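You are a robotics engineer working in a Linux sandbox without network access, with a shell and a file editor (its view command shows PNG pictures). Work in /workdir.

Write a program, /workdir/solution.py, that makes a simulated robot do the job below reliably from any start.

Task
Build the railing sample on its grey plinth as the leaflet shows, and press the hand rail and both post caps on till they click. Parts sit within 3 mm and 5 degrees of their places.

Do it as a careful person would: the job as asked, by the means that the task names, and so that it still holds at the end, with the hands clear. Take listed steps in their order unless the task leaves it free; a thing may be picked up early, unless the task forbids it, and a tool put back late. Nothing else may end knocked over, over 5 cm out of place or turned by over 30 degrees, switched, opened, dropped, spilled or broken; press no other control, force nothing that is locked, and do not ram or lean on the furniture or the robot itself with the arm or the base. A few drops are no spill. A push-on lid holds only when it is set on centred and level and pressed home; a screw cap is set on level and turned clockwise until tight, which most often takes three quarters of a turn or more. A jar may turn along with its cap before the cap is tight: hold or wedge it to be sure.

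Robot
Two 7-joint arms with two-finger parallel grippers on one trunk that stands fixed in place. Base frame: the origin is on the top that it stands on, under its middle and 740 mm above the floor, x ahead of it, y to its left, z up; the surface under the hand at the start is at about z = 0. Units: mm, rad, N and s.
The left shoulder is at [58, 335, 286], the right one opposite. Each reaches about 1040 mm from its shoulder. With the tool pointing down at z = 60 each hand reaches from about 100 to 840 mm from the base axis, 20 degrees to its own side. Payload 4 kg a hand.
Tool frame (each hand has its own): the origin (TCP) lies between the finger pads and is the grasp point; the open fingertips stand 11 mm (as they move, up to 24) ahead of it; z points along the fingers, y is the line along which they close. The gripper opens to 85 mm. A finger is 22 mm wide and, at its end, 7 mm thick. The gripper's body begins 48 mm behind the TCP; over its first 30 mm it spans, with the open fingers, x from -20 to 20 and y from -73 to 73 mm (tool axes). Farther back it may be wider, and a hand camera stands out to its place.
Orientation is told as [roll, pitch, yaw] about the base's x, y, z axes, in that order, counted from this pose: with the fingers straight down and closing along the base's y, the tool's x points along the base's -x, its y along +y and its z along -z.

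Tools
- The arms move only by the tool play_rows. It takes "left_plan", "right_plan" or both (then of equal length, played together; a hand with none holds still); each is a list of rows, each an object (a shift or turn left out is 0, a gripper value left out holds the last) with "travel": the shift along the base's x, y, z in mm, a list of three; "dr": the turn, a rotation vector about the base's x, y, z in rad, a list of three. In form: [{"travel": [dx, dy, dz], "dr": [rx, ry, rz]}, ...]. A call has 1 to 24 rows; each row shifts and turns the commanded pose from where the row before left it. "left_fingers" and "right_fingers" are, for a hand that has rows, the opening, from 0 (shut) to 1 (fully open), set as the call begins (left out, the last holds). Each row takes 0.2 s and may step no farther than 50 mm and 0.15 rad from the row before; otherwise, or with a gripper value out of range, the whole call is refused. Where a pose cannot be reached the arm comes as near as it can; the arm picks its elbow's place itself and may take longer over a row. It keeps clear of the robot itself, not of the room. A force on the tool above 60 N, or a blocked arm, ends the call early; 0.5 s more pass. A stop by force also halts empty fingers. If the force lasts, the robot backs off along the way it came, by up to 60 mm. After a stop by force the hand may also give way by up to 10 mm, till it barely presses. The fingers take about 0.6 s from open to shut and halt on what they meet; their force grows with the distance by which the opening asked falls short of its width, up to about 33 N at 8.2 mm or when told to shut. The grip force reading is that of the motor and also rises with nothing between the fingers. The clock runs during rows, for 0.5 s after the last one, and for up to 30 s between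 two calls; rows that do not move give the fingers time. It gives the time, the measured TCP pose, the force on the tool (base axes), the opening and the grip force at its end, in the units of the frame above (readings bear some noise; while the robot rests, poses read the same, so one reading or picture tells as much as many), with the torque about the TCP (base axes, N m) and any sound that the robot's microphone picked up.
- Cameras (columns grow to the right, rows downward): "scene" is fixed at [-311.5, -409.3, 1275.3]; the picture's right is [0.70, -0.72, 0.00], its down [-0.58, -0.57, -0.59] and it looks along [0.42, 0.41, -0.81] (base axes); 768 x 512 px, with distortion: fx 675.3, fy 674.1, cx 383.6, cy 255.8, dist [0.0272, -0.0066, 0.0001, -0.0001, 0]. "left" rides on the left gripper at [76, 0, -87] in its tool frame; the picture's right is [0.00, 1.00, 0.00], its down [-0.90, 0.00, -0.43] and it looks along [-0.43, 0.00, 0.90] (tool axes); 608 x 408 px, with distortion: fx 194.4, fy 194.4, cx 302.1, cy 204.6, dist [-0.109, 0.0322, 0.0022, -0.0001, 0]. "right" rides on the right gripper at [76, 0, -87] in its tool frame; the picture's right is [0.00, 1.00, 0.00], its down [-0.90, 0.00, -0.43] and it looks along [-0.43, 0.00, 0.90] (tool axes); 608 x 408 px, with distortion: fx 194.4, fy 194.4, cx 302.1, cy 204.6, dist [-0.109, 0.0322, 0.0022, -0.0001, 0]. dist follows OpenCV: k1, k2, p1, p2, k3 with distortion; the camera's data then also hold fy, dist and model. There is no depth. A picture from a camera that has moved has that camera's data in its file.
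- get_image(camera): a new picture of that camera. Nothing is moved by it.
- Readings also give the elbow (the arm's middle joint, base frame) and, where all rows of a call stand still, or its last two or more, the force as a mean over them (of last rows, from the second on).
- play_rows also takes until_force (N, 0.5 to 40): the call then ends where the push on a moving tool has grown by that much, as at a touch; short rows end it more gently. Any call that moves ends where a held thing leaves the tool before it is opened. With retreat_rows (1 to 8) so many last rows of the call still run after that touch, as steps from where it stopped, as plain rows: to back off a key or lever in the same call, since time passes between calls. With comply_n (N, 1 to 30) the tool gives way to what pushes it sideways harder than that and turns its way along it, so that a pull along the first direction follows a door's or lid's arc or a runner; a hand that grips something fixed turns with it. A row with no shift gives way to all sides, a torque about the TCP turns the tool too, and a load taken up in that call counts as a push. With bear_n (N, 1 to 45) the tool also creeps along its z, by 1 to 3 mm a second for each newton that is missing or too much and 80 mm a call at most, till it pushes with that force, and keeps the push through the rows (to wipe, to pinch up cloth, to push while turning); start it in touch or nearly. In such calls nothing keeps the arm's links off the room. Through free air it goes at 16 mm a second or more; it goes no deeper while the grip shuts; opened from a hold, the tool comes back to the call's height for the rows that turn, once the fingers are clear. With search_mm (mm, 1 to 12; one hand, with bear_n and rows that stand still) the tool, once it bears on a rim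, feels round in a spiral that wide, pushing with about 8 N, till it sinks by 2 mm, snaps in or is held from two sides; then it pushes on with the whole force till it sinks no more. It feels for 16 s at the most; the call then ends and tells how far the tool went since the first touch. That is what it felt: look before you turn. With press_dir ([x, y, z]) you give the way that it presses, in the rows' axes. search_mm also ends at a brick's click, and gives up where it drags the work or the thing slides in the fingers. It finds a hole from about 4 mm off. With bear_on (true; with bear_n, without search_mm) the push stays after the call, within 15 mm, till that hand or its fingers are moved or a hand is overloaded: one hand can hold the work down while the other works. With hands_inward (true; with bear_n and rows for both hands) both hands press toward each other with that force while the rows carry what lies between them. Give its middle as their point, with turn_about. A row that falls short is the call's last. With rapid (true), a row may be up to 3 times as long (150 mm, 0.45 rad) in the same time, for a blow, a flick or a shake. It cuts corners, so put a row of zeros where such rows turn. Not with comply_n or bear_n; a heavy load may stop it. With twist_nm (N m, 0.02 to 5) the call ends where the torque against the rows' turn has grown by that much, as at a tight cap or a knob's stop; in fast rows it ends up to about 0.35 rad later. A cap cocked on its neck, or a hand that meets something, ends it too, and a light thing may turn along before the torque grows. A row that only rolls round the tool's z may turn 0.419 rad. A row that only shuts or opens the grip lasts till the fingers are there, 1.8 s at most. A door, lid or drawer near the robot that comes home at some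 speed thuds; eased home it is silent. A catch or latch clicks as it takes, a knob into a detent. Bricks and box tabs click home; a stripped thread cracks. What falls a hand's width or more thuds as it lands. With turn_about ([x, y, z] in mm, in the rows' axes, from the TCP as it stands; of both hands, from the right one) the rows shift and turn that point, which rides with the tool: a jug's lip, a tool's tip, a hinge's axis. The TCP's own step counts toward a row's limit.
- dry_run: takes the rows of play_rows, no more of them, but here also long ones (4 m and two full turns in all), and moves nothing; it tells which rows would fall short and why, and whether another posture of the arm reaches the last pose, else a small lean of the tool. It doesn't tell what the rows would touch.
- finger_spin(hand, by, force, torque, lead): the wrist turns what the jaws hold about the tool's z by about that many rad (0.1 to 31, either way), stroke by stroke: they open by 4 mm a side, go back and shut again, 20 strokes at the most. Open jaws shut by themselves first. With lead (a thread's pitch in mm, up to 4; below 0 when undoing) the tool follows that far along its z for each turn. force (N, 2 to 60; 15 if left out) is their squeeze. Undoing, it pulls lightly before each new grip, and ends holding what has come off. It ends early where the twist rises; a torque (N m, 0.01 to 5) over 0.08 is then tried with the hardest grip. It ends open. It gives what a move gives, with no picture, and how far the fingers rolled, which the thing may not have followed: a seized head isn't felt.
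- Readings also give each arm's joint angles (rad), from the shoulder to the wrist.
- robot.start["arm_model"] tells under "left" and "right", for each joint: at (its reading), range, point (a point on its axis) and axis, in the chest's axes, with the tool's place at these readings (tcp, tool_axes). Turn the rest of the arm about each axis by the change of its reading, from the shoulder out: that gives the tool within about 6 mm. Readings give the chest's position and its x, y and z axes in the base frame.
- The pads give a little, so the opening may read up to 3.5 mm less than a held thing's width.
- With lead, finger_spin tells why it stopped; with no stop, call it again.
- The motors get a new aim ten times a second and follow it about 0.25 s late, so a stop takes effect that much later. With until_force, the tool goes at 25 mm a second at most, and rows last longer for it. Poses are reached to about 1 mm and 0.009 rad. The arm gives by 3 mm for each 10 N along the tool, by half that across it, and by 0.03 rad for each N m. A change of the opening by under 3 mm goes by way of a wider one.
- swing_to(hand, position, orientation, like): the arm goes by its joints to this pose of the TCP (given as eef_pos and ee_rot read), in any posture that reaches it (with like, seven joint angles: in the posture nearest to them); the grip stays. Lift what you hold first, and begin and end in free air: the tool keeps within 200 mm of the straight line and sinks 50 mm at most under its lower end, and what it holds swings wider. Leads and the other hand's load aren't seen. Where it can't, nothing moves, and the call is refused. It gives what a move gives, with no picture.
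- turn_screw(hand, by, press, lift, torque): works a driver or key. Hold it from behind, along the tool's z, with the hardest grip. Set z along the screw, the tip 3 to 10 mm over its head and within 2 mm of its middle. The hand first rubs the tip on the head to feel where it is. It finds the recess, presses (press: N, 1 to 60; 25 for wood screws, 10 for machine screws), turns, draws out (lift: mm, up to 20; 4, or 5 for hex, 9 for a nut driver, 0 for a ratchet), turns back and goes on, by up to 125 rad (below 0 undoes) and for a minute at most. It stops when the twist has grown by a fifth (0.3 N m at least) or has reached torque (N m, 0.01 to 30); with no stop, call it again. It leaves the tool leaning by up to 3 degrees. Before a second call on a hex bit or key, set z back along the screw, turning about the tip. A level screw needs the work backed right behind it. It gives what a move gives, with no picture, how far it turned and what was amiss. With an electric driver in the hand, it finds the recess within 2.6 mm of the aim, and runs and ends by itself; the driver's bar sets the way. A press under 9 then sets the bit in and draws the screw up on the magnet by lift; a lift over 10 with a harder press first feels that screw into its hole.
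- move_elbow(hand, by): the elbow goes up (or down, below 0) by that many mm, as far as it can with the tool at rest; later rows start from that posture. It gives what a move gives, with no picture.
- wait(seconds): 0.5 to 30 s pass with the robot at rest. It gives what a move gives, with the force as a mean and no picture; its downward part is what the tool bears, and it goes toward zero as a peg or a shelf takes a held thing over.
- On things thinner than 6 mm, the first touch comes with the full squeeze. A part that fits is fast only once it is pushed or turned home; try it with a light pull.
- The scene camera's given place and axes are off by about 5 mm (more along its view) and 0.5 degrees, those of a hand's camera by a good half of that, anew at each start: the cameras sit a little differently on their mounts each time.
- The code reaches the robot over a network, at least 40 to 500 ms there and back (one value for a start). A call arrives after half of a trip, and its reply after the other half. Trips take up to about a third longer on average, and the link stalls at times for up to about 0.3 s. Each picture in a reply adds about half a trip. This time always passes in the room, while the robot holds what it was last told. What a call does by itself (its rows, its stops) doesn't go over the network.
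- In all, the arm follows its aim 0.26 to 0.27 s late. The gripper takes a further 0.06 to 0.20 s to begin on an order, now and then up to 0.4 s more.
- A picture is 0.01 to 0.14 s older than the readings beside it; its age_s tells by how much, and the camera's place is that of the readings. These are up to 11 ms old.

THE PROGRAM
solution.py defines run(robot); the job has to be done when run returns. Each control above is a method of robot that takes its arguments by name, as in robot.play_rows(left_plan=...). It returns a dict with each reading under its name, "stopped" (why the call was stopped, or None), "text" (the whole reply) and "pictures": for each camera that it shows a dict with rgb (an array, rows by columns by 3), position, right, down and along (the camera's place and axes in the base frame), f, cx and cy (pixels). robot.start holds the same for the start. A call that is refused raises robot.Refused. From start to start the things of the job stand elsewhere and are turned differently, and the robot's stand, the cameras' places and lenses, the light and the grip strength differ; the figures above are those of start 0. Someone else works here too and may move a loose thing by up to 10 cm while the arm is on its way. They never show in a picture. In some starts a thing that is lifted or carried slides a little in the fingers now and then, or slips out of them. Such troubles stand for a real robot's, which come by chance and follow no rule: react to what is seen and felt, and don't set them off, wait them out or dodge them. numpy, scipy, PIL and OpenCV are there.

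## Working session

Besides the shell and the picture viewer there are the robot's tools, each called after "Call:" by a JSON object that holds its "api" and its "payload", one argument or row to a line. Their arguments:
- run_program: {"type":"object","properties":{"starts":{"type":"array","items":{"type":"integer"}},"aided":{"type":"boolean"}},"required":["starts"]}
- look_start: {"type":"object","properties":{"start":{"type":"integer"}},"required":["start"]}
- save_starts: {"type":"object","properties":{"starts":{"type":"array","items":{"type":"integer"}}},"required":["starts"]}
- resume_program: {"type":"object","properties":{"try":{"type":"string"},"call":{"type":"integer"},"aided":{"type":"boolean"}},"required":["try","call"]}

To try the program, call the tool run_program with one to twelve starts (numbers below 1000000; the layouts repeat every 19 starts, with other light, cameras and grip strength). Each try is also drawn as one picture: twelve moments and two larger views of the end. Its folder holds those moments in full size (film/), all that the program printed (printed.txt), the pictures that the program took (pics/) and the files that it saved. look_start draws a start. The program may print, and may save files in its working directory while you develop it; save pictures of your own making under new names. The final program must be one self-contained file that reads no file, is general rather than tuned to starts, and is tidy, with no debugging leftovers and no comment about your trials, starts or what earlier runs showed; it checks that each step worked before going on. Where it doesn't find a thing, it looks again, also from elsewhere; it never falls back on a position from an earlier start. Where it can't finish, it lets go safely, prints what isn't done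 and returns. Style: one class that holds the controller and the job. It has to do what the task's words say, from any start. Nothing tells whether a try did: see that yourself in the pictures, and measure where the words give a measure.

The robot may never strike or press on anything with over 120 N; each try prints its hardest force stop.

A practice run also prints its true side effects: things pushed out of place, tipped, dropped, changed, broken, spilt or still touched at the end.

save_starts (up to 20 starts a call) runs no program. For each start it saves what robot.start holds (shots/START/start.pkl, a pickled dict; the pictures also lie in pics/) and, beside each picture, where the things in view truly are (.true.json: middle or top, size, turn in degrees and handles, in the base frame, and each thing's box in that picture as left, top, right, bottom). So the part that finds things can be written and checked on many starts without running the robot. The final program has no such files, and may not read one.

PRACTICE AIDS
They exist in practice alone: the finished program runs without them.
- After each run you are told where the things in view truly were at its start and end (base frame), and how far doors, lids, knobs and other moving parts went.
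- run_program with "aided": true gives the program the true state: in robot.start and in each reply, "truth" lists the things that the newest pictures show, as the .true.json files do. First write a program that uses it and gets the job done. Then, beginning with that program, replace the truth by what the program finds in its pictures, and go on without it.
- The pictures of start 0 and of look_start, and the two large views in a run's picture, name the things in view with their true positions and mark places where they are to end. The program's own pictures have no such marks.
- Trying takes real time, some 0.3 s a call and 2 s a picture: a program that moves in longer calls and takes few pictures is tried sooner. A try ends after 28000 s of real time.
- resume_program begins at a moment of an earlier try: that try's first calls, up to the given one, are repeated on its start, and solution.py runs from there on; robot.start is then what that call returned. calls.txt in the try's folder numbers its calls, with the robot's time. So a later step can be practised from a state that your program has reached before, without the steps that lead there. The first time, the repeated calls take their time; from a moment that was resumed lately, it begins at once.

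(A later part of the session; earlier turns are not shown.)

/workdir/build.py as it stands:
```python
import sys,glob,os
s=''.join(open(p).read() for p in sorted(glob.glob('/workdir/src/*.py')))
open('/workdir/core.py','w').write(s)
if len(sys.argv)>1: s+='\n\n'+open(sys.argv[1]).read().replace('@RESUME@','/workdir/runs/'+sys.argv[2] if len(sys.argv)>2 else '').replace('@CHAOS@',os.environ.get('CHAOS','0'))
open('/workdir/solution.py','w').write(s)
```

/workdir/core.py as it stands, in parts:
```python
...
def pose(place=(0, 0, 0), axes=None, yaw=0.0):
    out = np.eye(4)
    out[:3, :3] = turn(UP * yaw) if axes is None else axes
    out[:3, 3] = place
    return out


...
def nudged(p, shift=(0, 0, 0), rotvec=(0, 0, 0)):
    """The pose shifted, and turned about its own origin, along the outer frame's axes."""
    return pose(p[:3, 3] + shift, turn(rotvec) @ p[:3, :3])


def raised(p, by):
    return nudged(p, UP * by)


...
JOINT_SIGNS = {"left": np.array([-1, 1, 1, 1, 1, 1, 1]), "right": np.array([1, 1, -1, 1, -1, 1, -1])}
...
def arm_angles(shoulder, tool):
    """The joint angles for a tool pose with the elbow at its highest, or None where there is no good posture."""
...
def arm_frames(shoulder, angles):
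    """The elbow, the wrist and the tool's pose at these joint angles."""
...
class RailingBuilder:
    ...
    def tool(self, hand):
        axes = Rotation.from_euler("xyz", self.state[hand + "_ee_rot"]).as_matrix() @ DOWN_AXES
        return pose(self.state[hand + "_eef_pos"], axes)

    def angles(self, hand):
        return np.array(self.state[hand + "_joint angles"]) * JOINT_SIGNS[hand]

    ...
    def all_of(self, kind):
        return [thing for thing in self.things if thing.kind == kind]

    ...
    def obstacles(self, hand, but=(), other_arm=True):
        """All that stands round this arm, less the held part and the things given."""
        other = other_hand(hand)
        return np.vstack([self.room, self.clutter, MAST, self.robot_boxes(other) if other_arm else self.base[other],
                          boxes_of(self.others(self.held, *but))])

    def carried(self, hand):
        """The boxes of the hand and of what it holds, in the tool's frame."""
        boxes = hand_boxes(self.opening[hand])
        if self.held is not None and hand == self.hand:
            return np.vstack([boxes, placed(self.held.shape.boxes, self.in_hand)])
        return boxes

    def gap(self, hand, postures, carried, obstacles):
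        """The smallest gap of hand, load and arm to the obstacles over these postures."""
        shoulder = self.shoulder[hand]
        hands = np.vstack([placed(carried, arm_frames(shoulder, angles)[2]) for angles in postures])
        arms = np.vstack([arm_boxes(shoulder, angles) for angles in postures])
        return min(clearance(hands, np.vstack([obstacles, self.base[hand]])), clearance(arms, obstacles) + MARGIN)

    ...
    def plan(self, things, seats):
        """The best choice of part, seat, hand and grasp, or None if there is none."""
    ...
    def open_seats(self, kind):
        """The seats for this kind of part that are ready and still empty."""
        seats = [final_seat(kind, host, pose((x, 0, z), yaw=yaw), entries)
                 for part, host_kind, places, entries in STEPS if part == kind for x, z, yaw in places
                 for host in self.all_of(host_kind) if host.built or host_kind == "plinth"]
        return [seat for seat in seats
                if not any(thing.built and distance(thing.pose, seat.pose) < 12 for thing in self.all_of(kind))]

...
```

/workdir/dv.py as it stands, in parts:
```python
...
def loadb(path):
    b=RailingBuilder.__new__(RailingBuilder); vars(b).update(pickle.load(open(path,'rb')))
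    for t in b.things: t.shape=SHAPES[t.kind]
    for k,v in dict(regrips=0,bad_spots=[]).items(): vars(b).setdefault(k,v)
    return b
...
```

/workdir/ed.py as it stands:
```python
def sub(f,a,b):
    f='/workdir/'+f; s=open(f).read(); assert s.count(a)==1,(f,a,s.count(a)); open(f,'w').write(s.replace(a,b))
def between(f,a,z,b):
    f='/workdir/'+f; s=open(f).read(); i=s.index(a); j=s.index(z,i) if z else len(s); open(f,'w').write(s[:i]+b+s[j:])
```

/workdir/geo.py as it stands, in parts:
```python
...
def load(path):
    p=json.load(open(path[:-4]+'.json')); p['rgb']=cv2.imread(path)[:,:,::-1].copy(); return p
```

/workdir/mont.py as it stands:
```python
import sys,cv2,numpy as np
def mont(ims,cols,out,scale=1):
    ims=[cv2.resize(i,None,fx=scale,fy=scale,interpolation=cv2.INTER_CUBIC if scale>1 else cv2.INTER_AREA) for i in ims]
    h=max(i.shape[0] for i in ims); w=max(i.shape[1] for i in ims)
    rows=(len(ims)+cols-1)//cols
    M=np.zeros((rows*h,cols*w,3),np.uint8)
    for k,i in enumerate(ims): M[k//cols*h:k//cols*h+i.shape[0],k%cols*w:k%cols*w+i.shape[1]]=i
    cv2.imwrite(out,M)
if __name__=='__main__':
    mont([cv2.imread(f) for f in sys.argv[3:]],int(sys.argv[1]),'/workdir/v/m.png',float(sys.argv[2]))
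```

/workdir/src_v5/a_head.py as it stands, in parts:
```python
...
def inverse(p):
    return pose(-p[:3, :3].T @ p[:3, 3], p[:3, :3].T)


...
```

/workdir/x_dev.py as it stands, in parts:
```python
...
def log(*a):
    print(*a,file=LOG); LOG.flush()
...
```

```bash
cd /workdir && cat > t26.py <<'E'
import pickle,glob,sys,numpy as np,re
for run in sys.argv[1:]:
    out=[]
    for f in sorted(glob.glob(f'runs/{run}/state_*.pkl'),key=lambda f:int(re.search(r'state_(\d+)',f)[1])):
        d=pickle.load(open(f,'rb')); p=[t for t in d['things'] if t.kind=='plinth']
        if p:
            R=p[0].pose[:3,:3]; e=np.abs(R.T@R-np.eye(3)).max()
            if e>1e-4: out.append((re.search(r'state_(\d+)',f)[1],float('%.1g'%e)))
    print(run,out[:5])
E
python t26.py 019_start{1,3,4,5,9,12,13,14,15,6,8}
for s in 1 3 4 5 9 12 13 14 15 6 8; do echo "== $s"; grep -E 'TROUBLE|SLID|PROBE' runs/019_start$s/log.txt | cut -c1-150 | awk -F'#' '{split($2,a," "); if (a[1]<470) print}' | head -14; done
```

```text
019_start1 [('379', 0.0003), ('404', 0.002), ('427', 0.02), ('456', 0.2), ('480', 0.2)]
019_start3 [('411', 0.0008), ('436', 0.007), ('463', 0.07), ('485', 0.07), ('493', 0.2)]
019_start4 [('333', 0.0002), ('358', 0.002), ('380', 0.02), ('403', 0.1), ('432', 0.1)]
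019_start5 [('343', 0.0005), ('365', 0.004), ('388', 0.04), ('456', 0.3), ('457', 0.3)]
019_start9 [('432', 0.0005), ('451', 0.004), ('473', 0.04), ('495', 0.4), ('507', 0.4)]
019_start12 [('464', 0.0003), ('488', 0.003), ('512', 0.03), ('536', 0.08), ('544', 0.3)]
019_start13 [('387', 0.0003), ('413', 0.003), ('438', 0.02), ('479', 0.2), ('491', 0.3)]
019_start14 [('491', 0.0001), ('530', 0.001), ('572', 0.009), ('612', 0.08), ('646', 0.5)]
019_start15 [('351', 0.0003), ('373', 0.002), ('397', 0.02), ('438', 0.06), ('446', 0.1)]
019_start6 [('411', 0.0005), ('430', 0.004), ('447', 0.004), ('455', 0.01), ('477', 0.1)]
019_start8 []
== 1
PROBE #224 sleeve at 14.2 True (1.3 -0.0 -0.0)(-0.0 -0.0 0.0)
TROUBLE #455 the top rail does not sit right at (387.8 118.6 254.4)
== 3
TROUBLE #435 the baluster does not sit right at (387.6 214.5 234.4)
TROUBLE #462 the baluster does not sit right at (386.4 213.2 233.7)
== 4
TROUBLE #77 the skirt does not sit right at (385.9 343.9 114.6)
SLID #91 skirt still 0.27 5.7 (-5.4 -0.2 -1.6)(-0.2 0.3 -0.1)
TROUBLE #92 the skirt has slid in the fingers at (385.4 296.6 175.4)
PROBE #223 sleeve at 14.6 True (-0.0 1.3 0.0)(0.0 0.0 -0.0)
TROUBLE #379 the baluster does not sit right at (386.4 232.2 233.3)
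TROUBLE #402 the baluster does not sit right at (386.8 232.0 232.4)
TROUBLE #425 the plinth is not where it was at (389.9 238.1 230.1)
TROUBLE #465 the plinth is not where it was at (387.7 251.3 224.8)
== 5
TROUBLE #31 the skirt is not where it was at (247.9 -19.9 51.4)
SLID #293 baluster still 0.49 2.5 (-0.1 0.2 -2.1)(-0.1 -0.5 0.0)
SLID #337 baluster still 0.58 3.1 (-0.6 0.2 -1.5)(0.2 -0.9 -0.0)
TROUBLE #387 the baluster does not sit right at (385.9 158.5 234.4)
PROBE #420 baluster at 21.9 True (2.3 0.0 -0.0)(-0.0 -0.0 -0.0)
TROUBLE #455 the baluster does not sit right at (386.3 160.2 231.9)
TROUBLE #456 no grasp suits the baluster
== 9
TROUBLE #55 the skirt does not sit right at (385.3 -5.7 114.2)
SLID #72 skirt still -1.00 1.6 (-0.4 0.5 -1.1)(-0.6 0.2 -0.1)
TROUBLE #92 the skirt is not where it was at (133.7 209.6 50.9)
PROBE #179 block at 11.9 True (0.0 -1.3 0.0)(0.0 0.0 0.0)
SLID #221 sleeve still 0.38 5.9 (-2.0 -0.0 -5.1)(-0.1 0.7 -0.4)
TROUBLE #222 the sleeve has slid in the fingers at (383.1 23.2 340.4)
PROBE #254 sleeve at 16.0 True (-1.3 0.0 0.0)(-0.0 0.0 0.0)
SLID #276 sleeve still 0.33 5.5 (0.3 0.5 -5.4)(0.1 0.0 0.0)
TROUBLE #277 the sleeve has slid in the fingers at (393.1 321.9 340.4)
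PROBE #339 bottom rail at 8.9 True (-0.0 1.3 -0.0)(-0.0 0.0 -0.0)
== 12
PROBE #78 skirt at 4.0 True (1.3 0.0 0.0)(0.0 0.0 0.0)
PROBE #102 block at 7.8 True (1.3 0.0 -0.0)(0.0 0.0 0.0)
TROUBLE #135 the left arm was held up on its way at (604.1 140.8 241.8)
SLID #159 sleeve still 0.29 3.9 (-0.8 -0.1 -3.6)(-0.1 0.3 0.2)
PROBE #187 sleeve at 13.5 True (0.0 1.3 0.0)(-0.0 -0.0 0.0)
SLID #217 sleeve still 0.37 6.0 (0.1 -0.1 -5.9)(-0.1 -0.2 -0.2)
TROUBLE #218 the sleeve has slid in the fingers at (337.8 470.1 341.1)
SLID #238 sleeve still 0.37 5.2 (-0.7 -0.1 -4.9)(-0.1 0.4 0.5)
TROUBLE #239 the sleeve has slid in the fingers at (336.2 470.2 341.6)
SLID #280 sleeve still 0.41 3.4 (1.3 0.5 -2.9)(0.3 -0.5 -0.3)
PROBE #294 sleeve at 13.4 True (-0.9 -0.9 -0.0)(-0.0 0.0 0.0)
PROBE #306 sleeve at 9.3 True (0.9 0.9 0.0)(-0.0 0.0 0.0)
TROUBLE #434 the baluster slipped out of the fingers at (442.1 213.6 152.3)
== 13
TROUBLE #87 the block slipped out of the fingers at (208.6 556.8 56.4)
TROUBLE #144 the left arm finds no free way at (32.1 729.5 280.0)
SLID #147 block still 0.22 1.8 (-0.0 -1.7 0.4)(-1.1 -0.1 -0.0)
TROUBLE #437 the baluster does not sit right at (333.7 611.8 234.3)
== 14
TROUBLE #99 the skirt does not sit right at (337.2 251.1 115.0)
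PROBE #127 skirt at 6.1 True (0.0 -1.3 -0.0)(0.0 0.0 0.0)
TROUBLE #192 the fingers did not get round the block at (229.0 433.4 33.9)
PROBE #279 sleeve at 14.7 True (1.3 -0.0 0.0)(-0.0 -0.0 0.0)
PROBE #316 sleeve at 24.9 True (-1.3 0.0 0.0)(-0.0 -0.0 -0.0)
PROBE #324 sleeve at 15.2 True (-0.0 1.3 -0.0)(-0.0 -0.0 -0.0)
SLID #373 bottom rail still 0.41 6.8 (1.8 0.3 -1.1)(-0.1 -2.4 0.2)
TROUBLE #376 the bottom rail has slid in the fingers at (328.9 135.7 277.9)
SLID #378 bottom rail still 0.41 12.9 (1.9 -0.1 -1.8)(-0.1 -4.9 -0.1)
SLID #406 bottom rail still 0.54 3.6 (0.2 0.0 -0.4)(-0.0 -1.3 -0.6)
TROUBLE #416 the bottom rail does not go on at (336.1 122.3 277.5)
SLID #418 bottom rail still 0.48 7.8 (0.3 -0.1 -1.2)(0.0 -2.9 0.0)
SLID #444 bottom rail still 0.44 17.0 (-2.2 -0.1 -3.2)(0.1 6.1 -0.1)
TROUBLE #447 the bottom rail has slid in the fingers at (335.6 121.6 273.5)
== 15
TROUBLE #76 the skirt does not sit right at (386.2 295.5 114.6)
SLID #93 skirt still -1.00 2.3 (-0.9 0.1 -0.5)(-0.3 2.4 0.6)
PROBE #150 block at 11.0 True (1.3 0.0 0.0)(0.0 0.0 0.0)
PROBE #174 sleeve at 15.0 True (1.3 0.0 0.0)(-0.0 0.0 0.0)
TROUBLE #396 the baluster does not sit right at (384.8 232.4 233.9)
TROUBLE #437 the plinth is not where it was at (385.2 230.8 232.2)
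TROUBLE #446 no grasp suits the baluster
TROUBLE #455 no grasp suits the baluster
TROUBLE #464 no grasp suits the baluster
== 6
SLID #183 sleeve still 0.63 1.2 (-1.0 0.3 -0.5)(-0.1 0.3 0.0)
TROUBLE #199 the plinth is not where it was at (384.4 319.6 342.6)
SLID #202 sleeve still 0.21 9.9 (-0.8 -0.2 -9.6)(0.3 0.0 -0.1)
SLID #232 sleeve still 0.24 5.1 (-0.6 0.1 -4.7)(-0.2 0.3 0.4)
TROUBLE #233 the sleeve has slid in the fingers at (385.5 318.9 341.8)
PROBE #264 sleeve at 13.4 True (1.3 -0.0 -0.0)(-0.0 -0.0 0.0)
TROUBLE #446 the baluster slipped out of the fingers at (498.5 295.2 151.2)
== 8
TROUBLE #74 the right arm finds no free way at (387.6 298.3 114.5)
TROUBLE #75 the right arm finds no free way at (387.5 299.2 158.4)
TROUBLE #76 the right arm finds no free way at (385.0 299.6 202.6)
TROUBLE #77 the right arm finds no free way at (383.7 300.7 246.3)
TROUBLE #79 the right arm finds no free way at (381.7 300.0 281.8)
TROUBLE #80 the right arm finds no free way at (381.5 300.3 287.0)
TROUBLE #81 the right arm finds no free way at (382.7 299.4 289.8)
TROUBLE #82 the right arm finds no free way at (382.2 299.5 293.1)
TROUBLE #84 the right arm finds no free way at (383.0 298.2 298.6)
TROUBLE #85 the right arm finds no free way at (383.5 298.1 303.1)
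TROUBLE #87 the right arm finds no free way at (384.6 297.5 306.3)
```

```bash
cd /workdir && python - <<'E'
from ed import *
sub('src/a_head.py','''    return pose(-p[:3, :3].T @ p[:3, 3], p[:3, :3].T)
''','''    return np.linalg.inv(p)
''')
E
for x in 4:77 9:55 14:99 15:76; do s=${x%:*}; n=${x#*:}; echo "== $x"; grep -B22 "TROUBLE #$n " runs/019_start$s/log.txt | cut -c1-170 | grep -vE 'uf=6' ; done; grep -hE 'SITS.*skirt.*True' runs/019_start*/log.txt
```

```text
== 4:77
  #59 183s  l uf=5 d=(0.0 0.0 -18.0) > (153.7 -111.9 27.1) F(0.1 0.2 -0.8) w 72.3 
  #60 185s  l fingers=0 > (153.9 -112.1 27.2) F(0.0 -0.4 -0.4) w 56.0 
  #61 fit skirt (-0.5 0.6 0.3)(-0.1 -0.1 -0.1) sup 0.87 gaps 0.03 seen 117
  #62 186s  l uf=15 d=(0.0 0.0 14.0) > (154.1 -111.9 41.4) F(0.1 -0.6 -0.1) w 56.0 
  #63 193s  l d=(101.3 190.0 8.1) > (254.6 78.3 48.8) F(0.2 0.1 -0.6) w 56.0 
  #64 199s  l d=(89.2 191.6 115.4) > (344.8 269.7 164.7) F(0.2 0.2 0.1) w 56.0 
  #65 201s  l d=(42.1 73.9 9.8) > (386.7 343.1 174.3) F(-0.6 0.0 -0.7) w 56.0 
HOLD #66 skirt still 0.95 0.0 (0.0 0.0 0.0)(0.0 0.0 0.0)
  #66 fit plinth (-0.4 0.2 -0.1)(-0.0 0.0 -0.0) sup 0.80 gaps 0.00 seen 159
  #68 205s  l uf=5 d=(0.0 0.0 -14.0) > (386.1 343.5 143.8) F(-0.7 0.6 -0.4) w 56.0 
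  #69 209s  l uf=5 d=(0.0 0.0 -81.0) > (386.0 343.6 62.6) F(-1.1 0.5 -0.4) w 56.0 
  #70 211s  l uf=5 d=(0.0 0.0 -15.0) > (386.1 343.9 55.0) F(-0.3 0.3 -0.1) w 56.0 TOUCH
  #71 213s  l uf=10 d=(0.2 -0.7 -11.7) > (386.2 343.9 55.0) F(-0.2 0.1 0.8) w 56.0 TOUCH
INSERT #71 skirt True (0.7 0.1 0.7)(-0.1 -0.0 -0.0) clicked False
  #72 214s  l fingers=72 > (386.2 343.9 55.0) F(0.4 -0.5 -0.1) w 72.2 
  #73 215s  l d=(0.0 0.0 60.0) > (385.7 343.5 115.0) F(-0.6 0.0 0.7) w 72.2 
  #75 218s  l d=(-0.1 62.3 20.0) > (386.0 407.0 135.1) F(-0.3 0.1 -0.1) w 72.2 
  #77 220s  l d=(0.1 -62.3 -20.0) > (385.9 343.9 114.6) F(-1.2 -1.0 -0.1) w 72.2 
  #77 fit skirt (0.1 0.6 2.3)(-0.1 0.0 0.0) sup 0.79 gaps 0.00 seen 63
  #77 fit plinth (-0.6 0.1 -0.4)(0.0 0.0 0.0) sup 0.75 gaps 0.00 seen 165
SITS #77 skirt (0.7 0.5 2.6)(-0.1 0.0 0.0) False
TROUBLE #77 the skirt does not sit right at (385.9 343.9 114.6)
== 9:55
  #37 125s  r fingers=0 > (217.5 103.1 27.0) F(-0.2 -0.2 0.3) w 56.2 
  #38 fit skirt (0.8 -0.6 0.6)(0.0 0.1 0.7) sup 0.88 gaps 0.00 seen 117
  #39 126s  r uf=15 d=(0.0 0.0 14.0) > (217.6 102.1 40.9) F(-0.4 0.1 -0.5) w 56.2 
  #40 133s  r d=(86.5 -123.0 99.8) > (304.0 -20.9 140.8) F(-0.8 -0.4 -0.3) w 56.2 
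  #41 136s  r d=(82.7 18.3 34.1) > (385.9 -3.4 174.3) F(-0.5 -0.1 -0.1) w 56.2 
HOLD #42 skirt still 0.92 0.0 (0.0 0.0 0.0)(0.0 0.0 0.0)
  #42 fit plinth (-0.3 -0.3 -0.2)(0.0 0.0 0.2) sup 0.82 gaps 0.00 seen 137
  #46 142s  r uf=5 d=(-0.5 -1.1 -14.5) > (386.7 -3.7 145.1) F(0.9 0.3 -0.8) w 55.8 
  #47 146s  r uf=5 d=(0.0 0.0 -81.0) > (385.9 -4.0 63.6) F(0.7 0.4 -0.1) w 55.8 
  #48 149s  r uf=5 d=(0.0 0.0 -15.0) > (386.6 -3.7 55.1) F(0.3 0.1 -0.2) w 55.8 TOUCH
  #49 150s  r uf=10 d=(0.6 0.5 -11.3) > (386.7 -3.9 55.0) F(0.1 -0.4 0.9) w 55.8 TOUCH
INSERT #49 skirt True (-0.6 0.3 0.3)(-0.1 -0.2 -0.2) clicked False
  #50 152s  r fingers=72 > (386.4 -4.6 55.0) F(0.5 -0.5 0.3) w 72.0 
  #51 153s  r d=(-0.3 -0.7 60.0) > (385.6 -4.3 114.8) F(0.6 -0.3 0.0) w 72.0 
  #53 156s  r d=(0.2 -62.3 20.0) > (386.8 -66.5 133.7) F(0.4 0.1 0.8) w 72.0 
  #55 159s  r d=(-0.2 62.3 -20.0) > (385.3 -5.7 114.2) F(-0.2 0.8 0.9) w 72.0 
  #55 fit skirt (-0.1 0.7 1.5)(0.1 -0.5 0.5) sup 0.63 gaps 0.00 seen 64
  #55 fit plinth (0.2 0.0 -0.4)(0.0 -0.0 0.1) sup 0.81 gaps 0.00 seen 167
SITS #55 skirt (-0.3 0.9 2.1)(0.1 -0.4 0.4) False
TROUBLE #55 the skirt does not sit right at (385.3 -5.7 114.2)
== 14:99
  #83 336s  l uf=5 d=(0.0 0.0 -18.0) > (226.0 125.4 27.0) F(0.5 -0.1 0.7) w 72.4 
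  #84 338s  l fingers=0 > (226.1 125.3 27.2) F(0.2 -0.8 0.0) w 56.0 
  #85 fit skirt (-0.0 0.3 0.2)(-0.3 -0.0 -0.1) sup 0.80 gaps 0.00 seen 95
  #86 340s  l uf=15 d=(0.0 0.0 14.0) > (226.4 124.9 41.4) F(-0.2 -0.8 0.0) w 56.0 
  #87 345s  l d=(99.9 112.9 133.5) > (325.6 237.3 174.0) F(-0.4 0.2 -0.2) w 56.0 
  #88 346s  l d=(9.1 9.3 0.5) > (334.5 247.0 173.8) F(0.8 0.7 -0.3) w 56.0 
HOLD #89 skirt still 0.74 0.0 (0.0 0.0 0.0)(0.0 0.0 0.0)
  #89 fit plinth (0.4 0.2 -0.1)(-0.0 0.0 -0.2) sup 0.73 gaps 0.00 seen 146
  #93 352s  l uf=5 d=(-0.5 -0.0 -14.1) > (338.5 249.5 145.7) F(0.1 0.0 -0.5) w 56.0 
  #94 356s  l uf=5 d=(0.0 0.0 -81.0) > (337.8 249.0 65.2) F(-0.1 -0.1 -0.6) w 56.0 
  #95 359s  l uf=5 d=(0.0 0.0 -15.0) > (337.3 249.1 55.1) F(-0.8 0.2 0.0) w 56.0 TOUCH
  #96 360s  l uf=10 d=(-0.4 -0.8 -11.0) > (337.3 249.3 55.1) F(-0.2 -0.1 0.3) w 56.0 TOUCH
INSERT #96 skirt True (1.0 -0.5 0.0)(-0.2 -0.0 -0.1) clicked False
  #97 362s  l fingers=72 > (337.3 249.3 55.0) F(-0.1 0.5 0.0) w 72.4 
  #98 363s  l d=(0.0 0.0 59.9) > (337.2 251.1 115.0) F(0.9 0.2 0.3) w 72.4 
  #99 fit skirt (0.9 -0.2 1.2)(-0.5 -2.3 -0.5) sup 0.94 gaps 0.00 seen 83
  #99 fit plinth (-0.6 0.2 0.0)(-0.0 -0.0 0.1) sup 0.83 gaps 0.00 seen 131
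SITS #99 skirt (1.6 -0.7 1.1)(-0.5 -2.2 -0.6) False
TROUBLE #99 the skirt does not sit right at (337.2 251.1 115.0)
== 15:76
  #61 166s  l uf=5 d=(0.0 0.0 -18.0) > (92.7 213.1 26.3) F(-0.2 0.2 0.7) w 72.4 
  #62 168s  l fingers=0 > (92.7 213.2 26.3) F(0.0 0.5 -1.2) w 56.0 
  #63 fit skirt (-0.0 0.4 0.2)(0.1 0.1 0.2) sup 0.78 gaps 0.00 seen 93
  #64 169s  l uf=15 d=(0.0 0.0 14.0) > (93.0 213.6 40.7) F(0.1 0.2 0.8) w 56.0 
SWINGCARRY skirt
  #65 170s  l d=(-0.5 -0.1 14.6) > (93.4 213.6 55.2) F(0.5 -0.3 -0.1) w 56.0 
  #66 178s sw l  > (123.7 98.5 400.3) F(0.1 0.5 0.5) w 56.0 
  #67 181s sw l  > (386.9 296.0 174.1) F(0.0 -0.2 -0.2) w 56.0 
HOLD #68 skirt still 0.83 0.0 (0.0 0.0 0.0)(0.0 0.0 0.0)
  #68 fit plinth (0.5 0.6 -0.1)(0.0 0.0 -0.1) sup 0.76 gaps 0.00 seen 145
  #70 185s  l uf=5 d=(0.0 0.0 -14.0) > (386.7 296.3 143.9) F(-0.3 0.1 0.8) w 56.0 
  #71 189s  l uf=5 d=(0.0 0.0 -81.0) > (386.1 296.6 61.4) F(-1.0 0.1 -0.1) w 56.0 
  #72 191s  l uf=5 d=(0.0 0.0 -15.0) > (386.4 296.8 54.1) F(-0.9 0.4 0.6) w 56.0 TOUCH
  #73 193s  l uf=10 d=(0.2 -0.3 -11.0) > (386.6 296.8 54.0) F(0.1 1.2 0.5) w 56.0 TOUCH
INSERT #73 skirt True (0.5 -0.0 0.0)(-0.2 -0.3 0.2) clicked False
  #74 194s  l fingers=72 > (386.5 295.6 54.3) F(0.3 -0.5 -0.2) w 72.0 
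  #75 195s  l d=(-0.1 -1.2 60.3) > (386.2 295.5 114.6) F(0.2 0.2 0.3) w 72.0 
  #76 fit skirt (0.2 0.3 1.4)(-0.6 -2.5 -0.3) sup 0.90 gaps 0.00 seen 78
  #76 fit plinth (-0.3 -0.1 0.1)(0.0 -0.0 0.1) sup 0.78 gaps 0.00 seen 135
SITS #76 skirt (0.5 0.1 1.3)(-0.6 -2.5 -0.4) False
TROUBLE #76 the skirt does not sit right at (386.2 295.5 114.6)
SITS #61 skirt (-0.7 0.7 1.2)(-0.5 -1.2 -0.3) True
SITS #90 skirt (-0.2 -0.5 1.5)(-0.0 -0.3 -0.2) True
SITS #55 skirt (-0.7 0.2 0.7)(-0.4 0.3 0.2) True
SITS #83 skirt (1.4 0.7 0.9)(-0.7 0.0 0.4) True
SITS #48 skirt (-0.1 -0.5 1.8)(0.4 0.0 -0.2) True
SITS #75 skirt (-0.1 0.3 0.4)(-0.1 0.1 0.3) True
SITS #132 skirt (-0.1 -0.2 1.0)(0.2 0.4 0.0) True
SITS #157 skirt (-0.6 -2.8 0.6)(-1.3 -0.1 0.3) True
SITS #48 skirt (-0.7 0.3 0.5)(0.4 0.0 0.5) True
SITS #106 skirt (-0.4 0.3 0.3)(0.1 0.3 -0.2) True
SITS #52 skirt (0.4 -0.1 1.1)(0.0 0.0 0.3) True
SITS #73 skirt (-0.3 0.1 0.4)(0.5 0.3 -0.5) True
SITS #50 skirt (0.7 -0.2 1.7)(-0.1 0.8 0.2) True
SITS #127 skirt (0.1 0.5 1.2)(-0.2 -0.3 0.1) True
SITS #62 skirt (-0.7 0.7 0.9)(0.2 0.2 -0.0) True
SITS #85 skirt (-0.7 -0.1 0.5)(0.7 0.2 -0.3) True
SITS #47 skirt (0.9 0.4 1.4)(-0.8 -1.6 -0.6) True
SITS #73 skirt (-0.4 1.0 1.0)(0.2 -0.7 -0.3) True
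SITS #74 skirt (0.1 -0.9 1.5)(-0.4 -1.0 0.6) True
SITS #84 skirt (0.8 1.0 1.6)(-0.7 -0.2 0.3) True
SITS #124 skirt (1.5 -0.2 1.3)(0.1 -1.7 -0.4) True
```

```bash
cd /workdir && python - <<'E'
import re,glob,numpy as np,collections
for key in ('SITS','INSERT'):
    R=collections.defaultdict(list)
    for f in glob.glob('runs/019_*/log.txt'):
        for l in open(f):
            m=re.match(key+r' #(\d+) ([a-z ]+?) (?:True |False )?\(([-\d. ]+)\)\(([-\d. ]+)\)',l)
            if m and int(m[1])<380 and (key=='SITS' or ' True (' in l): R[m[2]].append(list(map(float,(m[3]+' '+m[4]).split())))
    for k,v in R.items():
        v=np.array(v); print(key,k,len(v),'xy max',np.hypot(v[:,0],v[:,1]).max().round(1),'z',np.percentile(v[:,2],[0,10,50,90,100]).round(1),'tilt max',np.hypot(v[:,3],v[:,4]).max().round(1),'yaw',np.abs(v[:,5]).max())
E
sed -n '/PICK #4[0-9]/,$p' runs/019_start8/log.txt | cut -c1-200 | grep -v 'uf=6' | head -50
```

```text
SITS skirt 25 xy max 2.9 z [0.3 0.4 1.1 1.8 2.6] tilt max 2.6 yaw 0.6
SITS block 20 xy max 1.5 z [-1.1 -0.2  0.4  0.9  1.2] tilt max 1.4 yaw 0.7
SITS sleeve 20 xy max 1.9 z [-0.3  0.1  0.4  1.3  1.7] tilt max 1.2 yaw 0.5
SITS bottom rail 9 xy max 1.1 z [-0.8 -0.4 -0.1  0.3  0.3] tilt max 0.6 yaw 0.3
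SITS baluster 35 xy max 1.6 z [-1.9 -1.6 -1.  -0.   0.2] tilt max 0.4 yaw 0.2
INSERT skirt 25 xy max 2.5 z [-0.3 -0.1  0.3  1.   2.2] tilt max 0.5 yaw 0.3
INSERT block 20 xy max 2.5 z [-0.8 -0.3  0.2  1.   2.4] tilt max 0.5 yaw 0.5
INSERT sleeve 20 xy max 2.7 z [-0.8 -0.4  0.4  1.4  1.8] tilt max 0.6 yaw 0.3
INSERT bottom rail 9 xy max 1.9 z [-0.8 -0.6  0.1  0.7  0.8] tilt max 0.3 yaw 0.2
INSERT baluster 35 xy max 1.4 z [-2.  -1.  -0.4  0.1  1. ] tilt max 0.5 yaw 0.2
```

View /workdir/runs/019_start8/film.png

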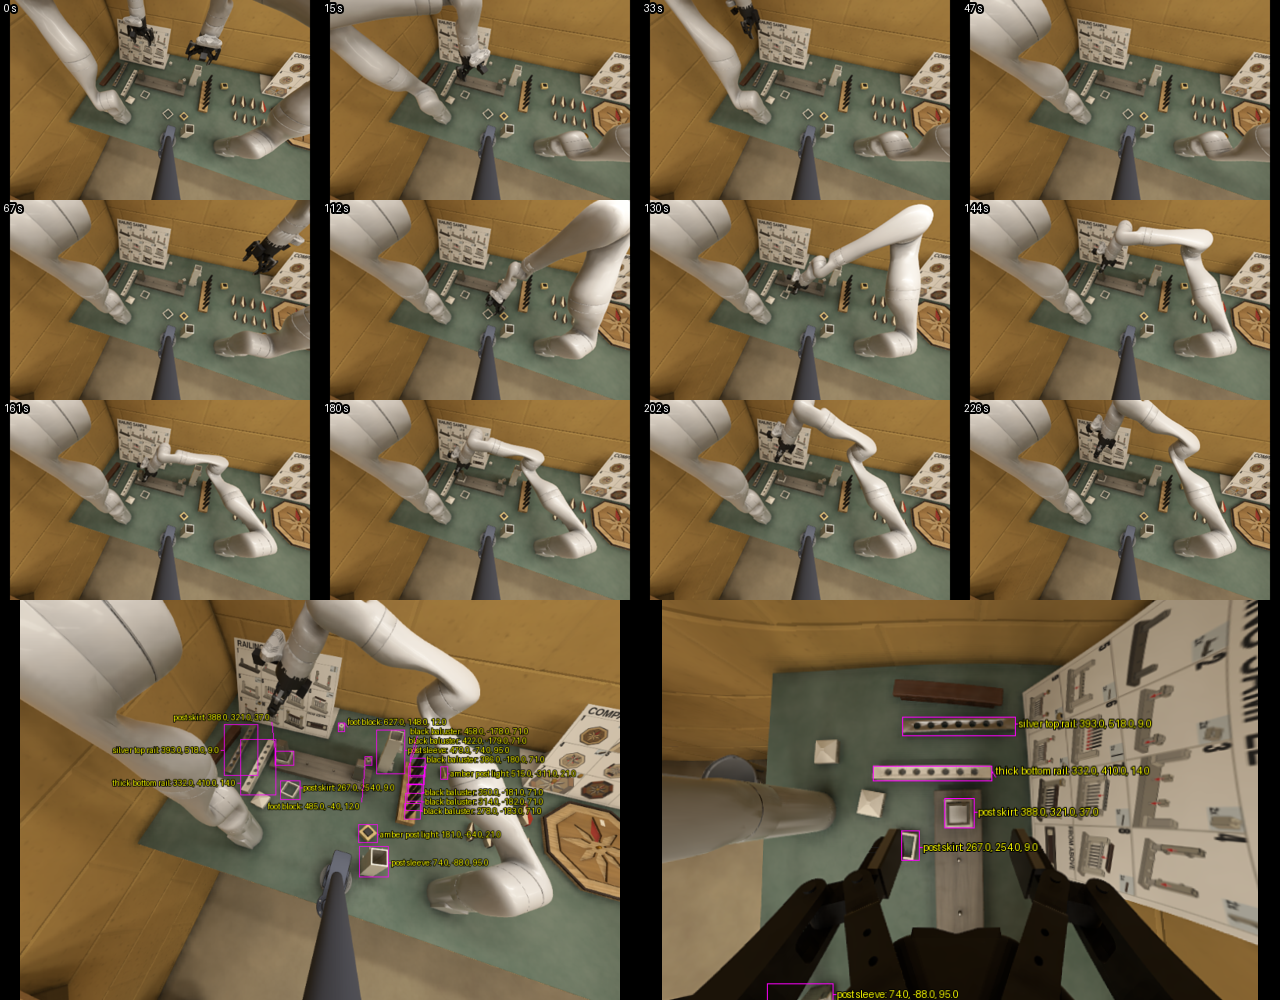

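```bash
cd /workdir && sed -n '/PICK/,$p' runs/019_start8/log.txt | cut -c1-200 | grep -v 'uf=6' | head -44; cat dv.py | head -40; ls runs/019_start8/*.pkl
```

```text
PICK #27 skirt right (170.0 45.0 0.0) pitch 0.5 open 72 72 to (386.5 319.9 28.0) cost 4.9 cpu 53
  #28 101s  r fingers=72 > (403.7 -92.1 330.0) F(0.3 -0.6 0.1) w 71.9 
  #29 112s sw r  > (189.1 32.1 71.5) F(0.1 0.0 0.1) w 72.7 
  #33 fit skirt (-0.4 -0.8 0.0)(0.0 0.0 -0.1) sup 0.85 gaps 0.00 seen 122
  #36 119s  r uf=5 d=(0.0 0.0 -18.0) > (190.4 33.9 27.6) F(1.1 0.6 0.9) w 71.9 
  #37 121s  r fingers=0 > (190.5 33.9 27.7) F(-0.6 0.2 -0.7) w 56.2 
  #38 fit skirt (0.2 -0.1 0.3)(0.1 -0.0 0.4) sup 0.98 gaps 0.00 seen 122
  #39 123s  r uf=15 d=(0.0 0.0 14.0) > (190.8 33.0 42.4) F(-0.4 0.0 -0.4) w 56.2 
  #40 130s  r d=(112.1 156.4 36.6) > (303.2 191.4 79.2) F(0.9 0.4 0.2) w 56.2 
  #41 134s  r d=(84.7 107.9 98.0) > (385.2 298.7 176.2) F(0.2 -0.1 -0.5) w 56.2 
HOLD #42 skirt still 0.83 0.0 (0.0 0.0 0.0)(0.0 0.0 0.0)
  #43 136s  r d=(-70.0 -9.6 20.0) > (315.9 289.3 197.6) F(-0.2 -0.1 -0.3) w 56.2 
  #45 139s  r d=(70.0 9.6 -20.0) > (385.3 298.3 175.9) F(0.3 -0.2 -0.3) w 56.2 
  #46 141s  r d=(0.1 -62.3 20.0) > (386.4 235.9 197.3) F(-0.2 0.0 1.0) w 56.2 
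  #48 144s  r d=(-0.1 62.3 -20.0) > (386.3 298.7 174.6) F(-0.1 -0.1 0.1) w 56.2 
  #49 146s  r d=(-0.1 43.2 20.0) > (387.0 333.6 194.5) F(0.0 0.1 -0.3) w 56.2 
  #50 148s  r d=(-0.5 -70.0 51.2) > (386.6 262.7 247.2) F(0.7 -0.1 -0.6) w 56.2 
  #52 151s  r d=(-0.0 33.4 -70.0) > (387.5 295.4 177.3) F(-0.1 0.3 0.1) w 56.2 
  #52 fit plinth (-0.6 -1.0 -0.0)(-0.0 -0.0 -0.1) sup 0.71 gaps 0.00 seen 95
  #56 157s  r uf=5 d=(-0.4 -1.3 -14.0) > (387.2 296.1 144.8) F(-0.8 0.3 -0.7) w 56.2 
  #57 161s  r uf=5 d=(0.0 0.0 -81.0) > (387.2 296.3 63.7) F(-0.3 -0.4 -0.2) w 56.2 
  #58 163s  r uf=5 d=(0.0 0.0 -15.0) > (387.9 296.3 55.7) F(-0.6 0.1 0.5) w 56.2 TOUCH
  #59 165s  r uf=10 d=(-0.3 0.2 -11.0) > (387.9 296.1 55.7) F(-0.7 -0.9 0.7) w 56.2 TOUCH
INSERT #59 skirt True (-0.4 -0.3 0.0)(-0.1 0.1 0.2) clicked False
  #60 166s  r fingers=72 > (388.6 297.6 55.6) F(-0.3 -0.5 -0.4) w 72.0 
  #61 168s  r d=(0.7 1.5 59.9) > (388.7 298.4 115.5) F(0.1 0.8 0.7) w 72.0 
  #63 171s  r d=(0.3 -62.3 20.0) > (389.1 236.2 134.9) F(0.3 0.4 -0.5) w 72.0 
  #65 173s  r d=(-0.3 62.3 -20.0) > (386.6 296.0 114.8) F(0.0 -0.5 -0.2) w 72.0 
  #65 fit skirt (0.4 -0.7 1.0)(-0.4 -1.0 0.7) sup 0.79 gaps 0.00 seen 61
  #66 176s  r d=(0.3 -62.3 20.0) > (388.9 236.8 134.6) F(0.7 -0.7 0.0) w 72.0 
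  #68 178s  r d=(-0.3 62.3 -20.0) > (389.3 295.8 114.3) F(-1.6 -0.3 0.9) w 72.0 
  #69 180s  r d=(-0.2 43.2 20.0) > (387.0 341.5 133.6) F(-1.1 0.5 -0.1) w 72.0 
  #71 182s  r d=(0.2 -43.2 -20.0) > (389.1 296.9 115.2) F(0.3 -0.3 -0.3) w 72.0 
  #72 184s  r d=(0.0 -33.4 70.0) > (388.4 265.8 184.5) F(0.3 -0.2 0.0) w 72.0 
  #74 187s  r d=(-0.0 33.4 -70.0) > (387.6 298.3 114.5) F(-0.3 -0.3 0.5) w 72.0 
  #74 fit plinth (0.3 -0.2 -0.4)(0.0 0.0 0.1) sup 0.78 gaps 0.00 seen 129
SITS #74 skirt (0.1 -0.9 1.5)(-0.4 -1.0 0.6) True
PICK #74 skirt left (267.0 253.9 0.0) pitch -0.5 open 72 72 to (388.1 19.6 27.6) cost 5.8 cpu 56
TROUBLE #74 the right arm finds no free way at (387.6 298.3 114.5)
  #75 191s  r d=(-1.0 0.7 43.9) > (387.5 299.2 158.4) F(0.8 0.7 -0.1) w 72.0 
PICK #75 skirt left (267.0 253.9 0.0) pitch -0.5 open 72 72 to (388.1 19.6 27.6) cost 6.0 cpu 59
TROUBLE #75 the right arm finds no free way at (387.5 299.2 158.4)
  #76 194s  r d=(-0.1 0.9 43.9) > (385.0 299.6 202.6) F(-0.4 -0.1 0.2) w 72.0 
PICK #76 skirt left (267.0 253.9 0.0) pitch -0.5 open 72 72 to (388.1 19.6 27.6) cost 6.5 cpu 61
import core
from core import *
import pickle,sys,time,json,functools,geo
from mont import mont
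np.set_printoptions(precision=2,suppress=True,linewidth=200)
class Fake:
    class Refused(Exception): pass
    def __init__(s,i): s.start=geo.st(i%19); s.n=0; s.t=0
def loadv(n,run='007'):
    V,fx,fy=pickle.load(open(f'runs/{run}_start{n}/views.pkl','rb'))
    for v in V:
        im=v.image.astype(np.float32); v.image=im*(100/np.median(im[is_table(im)],0)).astype(np.float32)
    return V,fx,fy
def draw(view,things,sc=1,crop=None):
    im=cv2.resize(view.image[:,:,::-1].clip(0,255).astype(np.uint8),None,fx=sc,fy=sc,interpolation=cv2.INTER_CUBIC)
    boxes=boxes_of(things)
    for t in things:
        e=visible_edges(view,t,boxes)
        for u in e.pixels: cv2.circle(im,tuple(((u+.5)*sc*16-8).astype(int)),12,(0,0,255),-1,cv2.LINE_AA,4)
    if crop: im=im[crop[1]*sc:crop[3]*sc,crop[0]*sc:crop[2]*sc]
    return im
NAMES={'post skirt':'skirt','post sleeve':'sleeve','foot block':'block','amber post light':'light','thick bottom rail':'bottom rail','silver top rail':'top rail'}
def truth_err(i,things):
    out=[]
    for t in json.load(open(f'/workdir/shots/{i%19}/pics/000_scene.true.json'))['things']:
        k=NAMES.get(t['name'])
        if not k: continue
        c=[(np.linalg.norm(apply(x.pose,[7 if k=='sleeve' else 0,0,0])[:2]-t['centre'][:2]),math.degrees(wrap(yaw_of(x.pose)-math.radians(t['yaw']),2*math.pi/x.shape.turns))) for x in things if x.kind==k]
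        d,a=min(c) if c else (999,0)
        out.append((k,round(d,1),round(a)))
    return out
import glob,os
def picview(path,camera=None,own=None):
    j=json.load(open(path[:-4]+'.json')); rgb=cv2.imread(path)[:,:,::-1].copy()
    im=rgb*(100/table_colour(rgb)); t=im[::2,::2][is_table(im[::2,::2])]
    if len(t)>1500: im*=100/np.median(t,0)
    return SimpleNamespace(hand=path.split('_')[-1][:-4],camera=camera_pose(j) if camera is None else camera,image=im.astype(np.float32),own_boxes=np.zeros((0,15)) if own is None else own,dist=np.array(j['dist']),focal=np.array([j['f'],j['fy']]),centre=np.array([j['cx'],j['cy']]))
def fitviews(run):
    F=pickle.load(open(f'runs/{run}/fits.pkl','rb')); P=[(p,np.array(json.load(open(p[:-4]+'.json'))['position'])) for p in sorted(glob.glob(f'runs/{run}/pics/*.png')) if 'scene' not in p]
    out=[]
runs/019_start8/fits.pkl
runs/019_start8/state_27.pkl
runs/019_start8/state_74.pkl
runs/019_start8/state_75.pkl
runs/019_start8/state_76.pkl
runs/019_start8/state_77.pkl
runs/019_start8/state_78.pkl
runs/019_start8/state_80.pkl
runs/019_start8/state_81.pkl
runs/019_start8/state_82.pkl
runs/019_start8/state_83.pkl
runs/019_start8/state_85.pkl
runs/019_start8/state_86.pkl
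runs/019_start8/state_87.pkl
```

```bash
cd /workdir && sed -n 40,80p dv.py; cat > t27.py <<'E'
from dv import *
import re
for run in sys.argv[1:]:
    out=[]
    for f in sorted(glob.glob(f'runs/{run}/state_*.pkl'),key=lambda f:int(re.search(r'state_(\d+)',f)[1])):
        d=pickle.load(open(f,'rb')); h=d['hand']; a=np.array(d['state'][h+'_joint angles'])*JOINT_SIGNS[h]
        if abs(a[2])>0.25: out.append((re.search(r'state_(\d+)',f)[1],h,a.round(2).tolist()))
    print(run,len(out),out[:3])
E
python t27.py 019_start{8,1,3,4,5,9,12,13,14,15,6}
```

```text
    out=[]
    for n,kind,cam,own,T in F:
        c=[(np.linalg.norm(x-cam[:3,3]),abs(int(os.path.basename(p)[:3])-n),p) for p,x in P]
        p=min(c)[2]
        out.append((n,kind,picview(p,cam,own),[new_thing(k,a) for k,a in T]))
    return out
def loadb(path):
    b=RailingBuilder.__new__(RailingBuilder); vars(b).update(pickle.load(open(path,'rb')))
    for t in b.things: t.shape=SHAPES[t.kind]
    for k,v in dict(regrips=0,bad_spots=[]).items(): vars(b).setdefault(k,v)
    return b
def callviews(run,b,n0,n1,width=44):
    out=[]
    for p in sorted(glob.glob(f'runs/{run}/pics/*.png')):
        if 'scene' in p: continue
        out.append(p)
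    return out
019_start8 12 [('74', 'right', [0.48, 1.54, 1.82, 1.27, 1.44, -1.33, -2.97]), ('75', 'right', [0.5, 1.48, 1.86, 1.22, 1.48, -1.38, -2.99]), ('76', 'right', [0.52, 1.42, 1.9, 1.17, 1.52, -1.44, -3.01])]
019_start1 7 [('61', 'left', [-0.45, 0.7, -0.36, 1.9, 0.73, 1.26, 0.3]), ('244', 'left', [-0.73, 0.15, 0.44, 1.85, 0.12, 1.23, -1.92]), ('269', 'left', [-0.2, 0.46, -0.5, 1.93, 0.28, 0.82, 0.72])]
019_start3 8 [('230', 'right', [0.41, 0.4, 0.48, 1.53, -0.19, 1.26, -0.65]), ('304', 'right', [0.58, 0.51, 0.39, 1.47, -0.2, 1.2, -0.57]), ('326', 'right', [0.62, 0.56, 0.41, 1.38, -0.22, 1.24, -0.52])]
019_start4 4 [('78', 'left', [0.2, 0.41, 0.34, 2.07, -0.65, 1.07, 2.53]), ('99', 'right', [0.74, 0.78, 0.3, 1.44, 0.38, 0.89, -1.63]), ('249', 'left', [-0.06, 0.41, -0.5, 2.01, 0.28, 0.78, 0.84])]
019_start5 11 [('128', 'right', [1.02, 0.6, -0.32, 1.69, 0.23, 0.89, 0.6]), ('176', 'right', [0.34, 0.31, 0.41, 1.64, -0.13, 1.22, -0.79]), ('199', 'left', [-0.04, 0.14, -0.32, 1.83, 0.05, 1.17, -0.38])]
019_start9 5 [('229', 'left', [-0.55, 0.18, -0.47, 1.74, 0.09, 1.26, 0.52]), ('344', 'left', [-0.09, 0.4, -0.47, 2.02, 0.26, 0.77, 0.86]), ('451', 'left', [-0.65, 0.18, 0.31, 1.91, -0.06, 1.06, 1.25])]
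019_start12 8 [('225', 'left', [-0.5, 0.4, 1.17, 1.66, -0.38, 1.32, 2.3]), ('348', 'left', [0.36, 0.24, -0.48, 2.26, 0.18, 0.68, -1.81]), ('372', 'left', [-0.63, 0.06, 0.29, 2.06, -0.02, 1.02, -1.9])]
019_start13 10 [('194', 'left', [1.09, 0.35, -0.27, 1.56, 0.1, 1.24, 0.79]), ('247', 'left', [-0.64, -0.05, 0.76, 2.02, 0.04, 1.16, 1.69]), ('276', 'left', [1.04, 0.37, -0.55, 2.09, 0.27, 0.75, 1.91])]
019_start14 3 [('384', 'left', [-0.28, 0.63, -0.47, 1.66, 0.46, 1.06, 0.62]), ('572', 'left', [0.25, 0.7, -0.97, 1.84, 0.57, 0.84, 0.63]), ('646', 'left', [-0.76, 0.51, 0.48, 1.83, -0.5, 0.86, 1.56])]
019_start15 8 [('231', 'left', [-0.59, 0.09, 0.62, 1.91, -0.06, 1.16, 1.62]), ('259', 'left', [0.23, 0.42, -0.73, 2.06, 0.4, 0.79, 0.83]), ('283', 'right', [0.73, 0.58, 0.29, 1.32, -0.17, 1.26, -0.56])]
019_start6 10 [('99', 'left', [0.08, 0.43, 0.47, 2.09, -0.5, 0.84, -0.68]), ('171', 'left', [0.44, 0.35, 0.41, 1.58, -0.15, 1.25, -0.7]), ('208', 'left', [0.24, 0.15, -0.64, 1.78, 0.1, 1.24, 2.72])]
```

```bash
cd /workdir && python build.py x_dev.py && cat > t28.py <<'E'
from dv import *
b=loadb('runs/019_start8/state_27.pkl')
p=b.plan(b.all_of('skirt'),b.open_seats('skirt'))
print(p.hand,p.cost); print(np.array(p.pick.chain)); print(np.array(p.put.chain)); print([t[:3,3] for t in p.put.tools],p.put.tools[0][:3,:3])
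s=b.shoulder['right']; t=p.put.tools[0]
for step in ((0, 70, -20), (0, -70, -20), (-60, 0, -20), (60, 0, -20), (0, 0, -70)):
    print(step,arm_angles(s,nudged(t, np.r_[(t[:3, :3] @ step)[:2], -step[2]])))
print(geo.st(8)['arm_model']['right']['range'])
E
python t28.py; head -50 runs/019_start8/calls.txt | tail -12 | cut -c1-250
```

```text
right 4.852590711337587
[[ 0.84  0.63  0.    2.09  0.84  0.69 -2.45]
 [ 0.84  0.73  0.    2.1   0.96  0.62 -2.6 ]
 [ 0.84  0.58  0.    2.08  0.79  0.73 -2.38]]
[[ 0.97  0.78  0.    1.24  0.41  0.74 -0.86]
 [ 0.97  0.95  0.    1.34  0.59  0.51 -1.07]
 [ 0.97  0.86  0.    1.3   0.49  0.62 -0.95]]
[array([386.49, 297.03, 175.11]), array([386.49, 297.03,  55.11])] [[-0.    1.   -0.  ]
 [ 0.88  0.    0.48]
 [ 0.48 -0.   -0.88]]
(0, 70, -20) [ 0.87  0.85  0.    1.04  0.41  0.9  -0.9 ]
(0, -70, -20) [ 1.07  0.66  0.    1.41  0.39  0.66 -0.76]
(-60, 0, -20) [ 0.91  0.65  0.    1.43  0.47  0.71 -0.97]
(60, 0, -20) [ 1.01  0.85  0.    1.03  0.34  0.85 -0.73]
(0, 0, -70) [ 0.94  0.65  0.    1.26  0.39  0.86 -0.83]
[[-3.05433, 3.05433], [-2.19911, 2.19911], [-3.05433, 3.05433], [0.03491, 2.53073], [-3.05433, 3.05433], [-2.04204, 2.04204], [-3.05433, 3.05433]]
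39 122.8 s play_rows
40 123.7 s dry_run
41 129.5 s play_rows
42 129.6 s dry_run
43 133.7 s play_rows
44 133.9 s get_image
45 134.2 s dry_run
46 134.4 s dry_run
47 136.5 s play_rows
48 136.6 s get_image
49 136.9 s dry_run
50 139.0 s play_rows
```

```bash
cd /workdir && cat > t28.py <<'E'
from dv import *
b=loadb('runs/019_start8/state_74.pkl'); h='right'
s=b.shoulder[h]; a=b.angles(h); t=b.tool(h); c=b.carried(h); o=b.obstacles(h)
print(a,b.gap(h,[a],c,o))
for r in (0,60,130,210,300):
    g=arm_angles(s,raised(t,r)); print(r,g)
    if g is None: continue
    for k in np.linspace(0,1,7):
        q=a+k*(g-a); print('   ',arm_frames(s,q)[2][:3,3],round(b.gap(h,[q],c,o)))
E
python t28.py
```

```text
[ 0.48  1.54  1.82  1.27  1.44 -1.33 -2.97] 12.562447311304798
0 [ 0.97  0.86  0.    1.29  0.48  0.62 -0.95]
    [381.37 311.55 102.79] 13
    [399.65 383.07 105.52] 7
    [394.62 437.78 123.78] 7
    [368.9  464.97 135.26] 22
    [345.31 453.26 128.08] 15
    [349.31 397.11 112.47] 1
    [387.6 298.3 114.5] 19
60 [ 0.97  0.79  0.    1.23  0.41  0.75 -0.85]
    [381.37 311.55 102.79] 13
    [406.36 390.16 119.01] 10
    [401.5  450.48 154.3 ] 30
    [369.98 480.27 179.75] 30
    [340.69 467.27 179.91] 30
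    [344.65 406.01 167.63] 30
    [387.6 298.3 174.5] 30
130 [ 0.97  0.72  0.    1.12  0.35  0.91 -0.76]
    [381.37 311.55 102.79] 13
    [415.36 398.54 133.17] 19
    [412.08 464.79 187.98] 30
    [374.24 496.92 230.17] 30
    [337.87 482.24 239.25] 30
    [340.88 415.49 231.2 ] 30
    [387.6 298.3 244.5] 30
210 [ 0.97  0.69  0.    0.93  0.3   1.12 -0.68]
    [381.37 311.55 102.79] 13
    [428.66 408.23 146.75] 29
    [430.7  480.39 223.76] 30
    [386.9  514.43 286.5 ] 30
    [341.14 497.75 306.66] 30
    [340.48 425.29 303.54] 30
    [387.6 298.3 324.5] 30
300 [ 0.97  0.73  0.    0.57  0.28  1.43 -0.58]
    [381.37 311.55 102.79] 13
    [452.47 419.61 157.04] 30
    [470.53 496.52 259.99] 30
    [423.51 531.33 350.48] 30
    [363.13 512.46 385.49] 30
    [350.53 434.44 386.77] 30
    [387.6 298.3 414.5] 30
```

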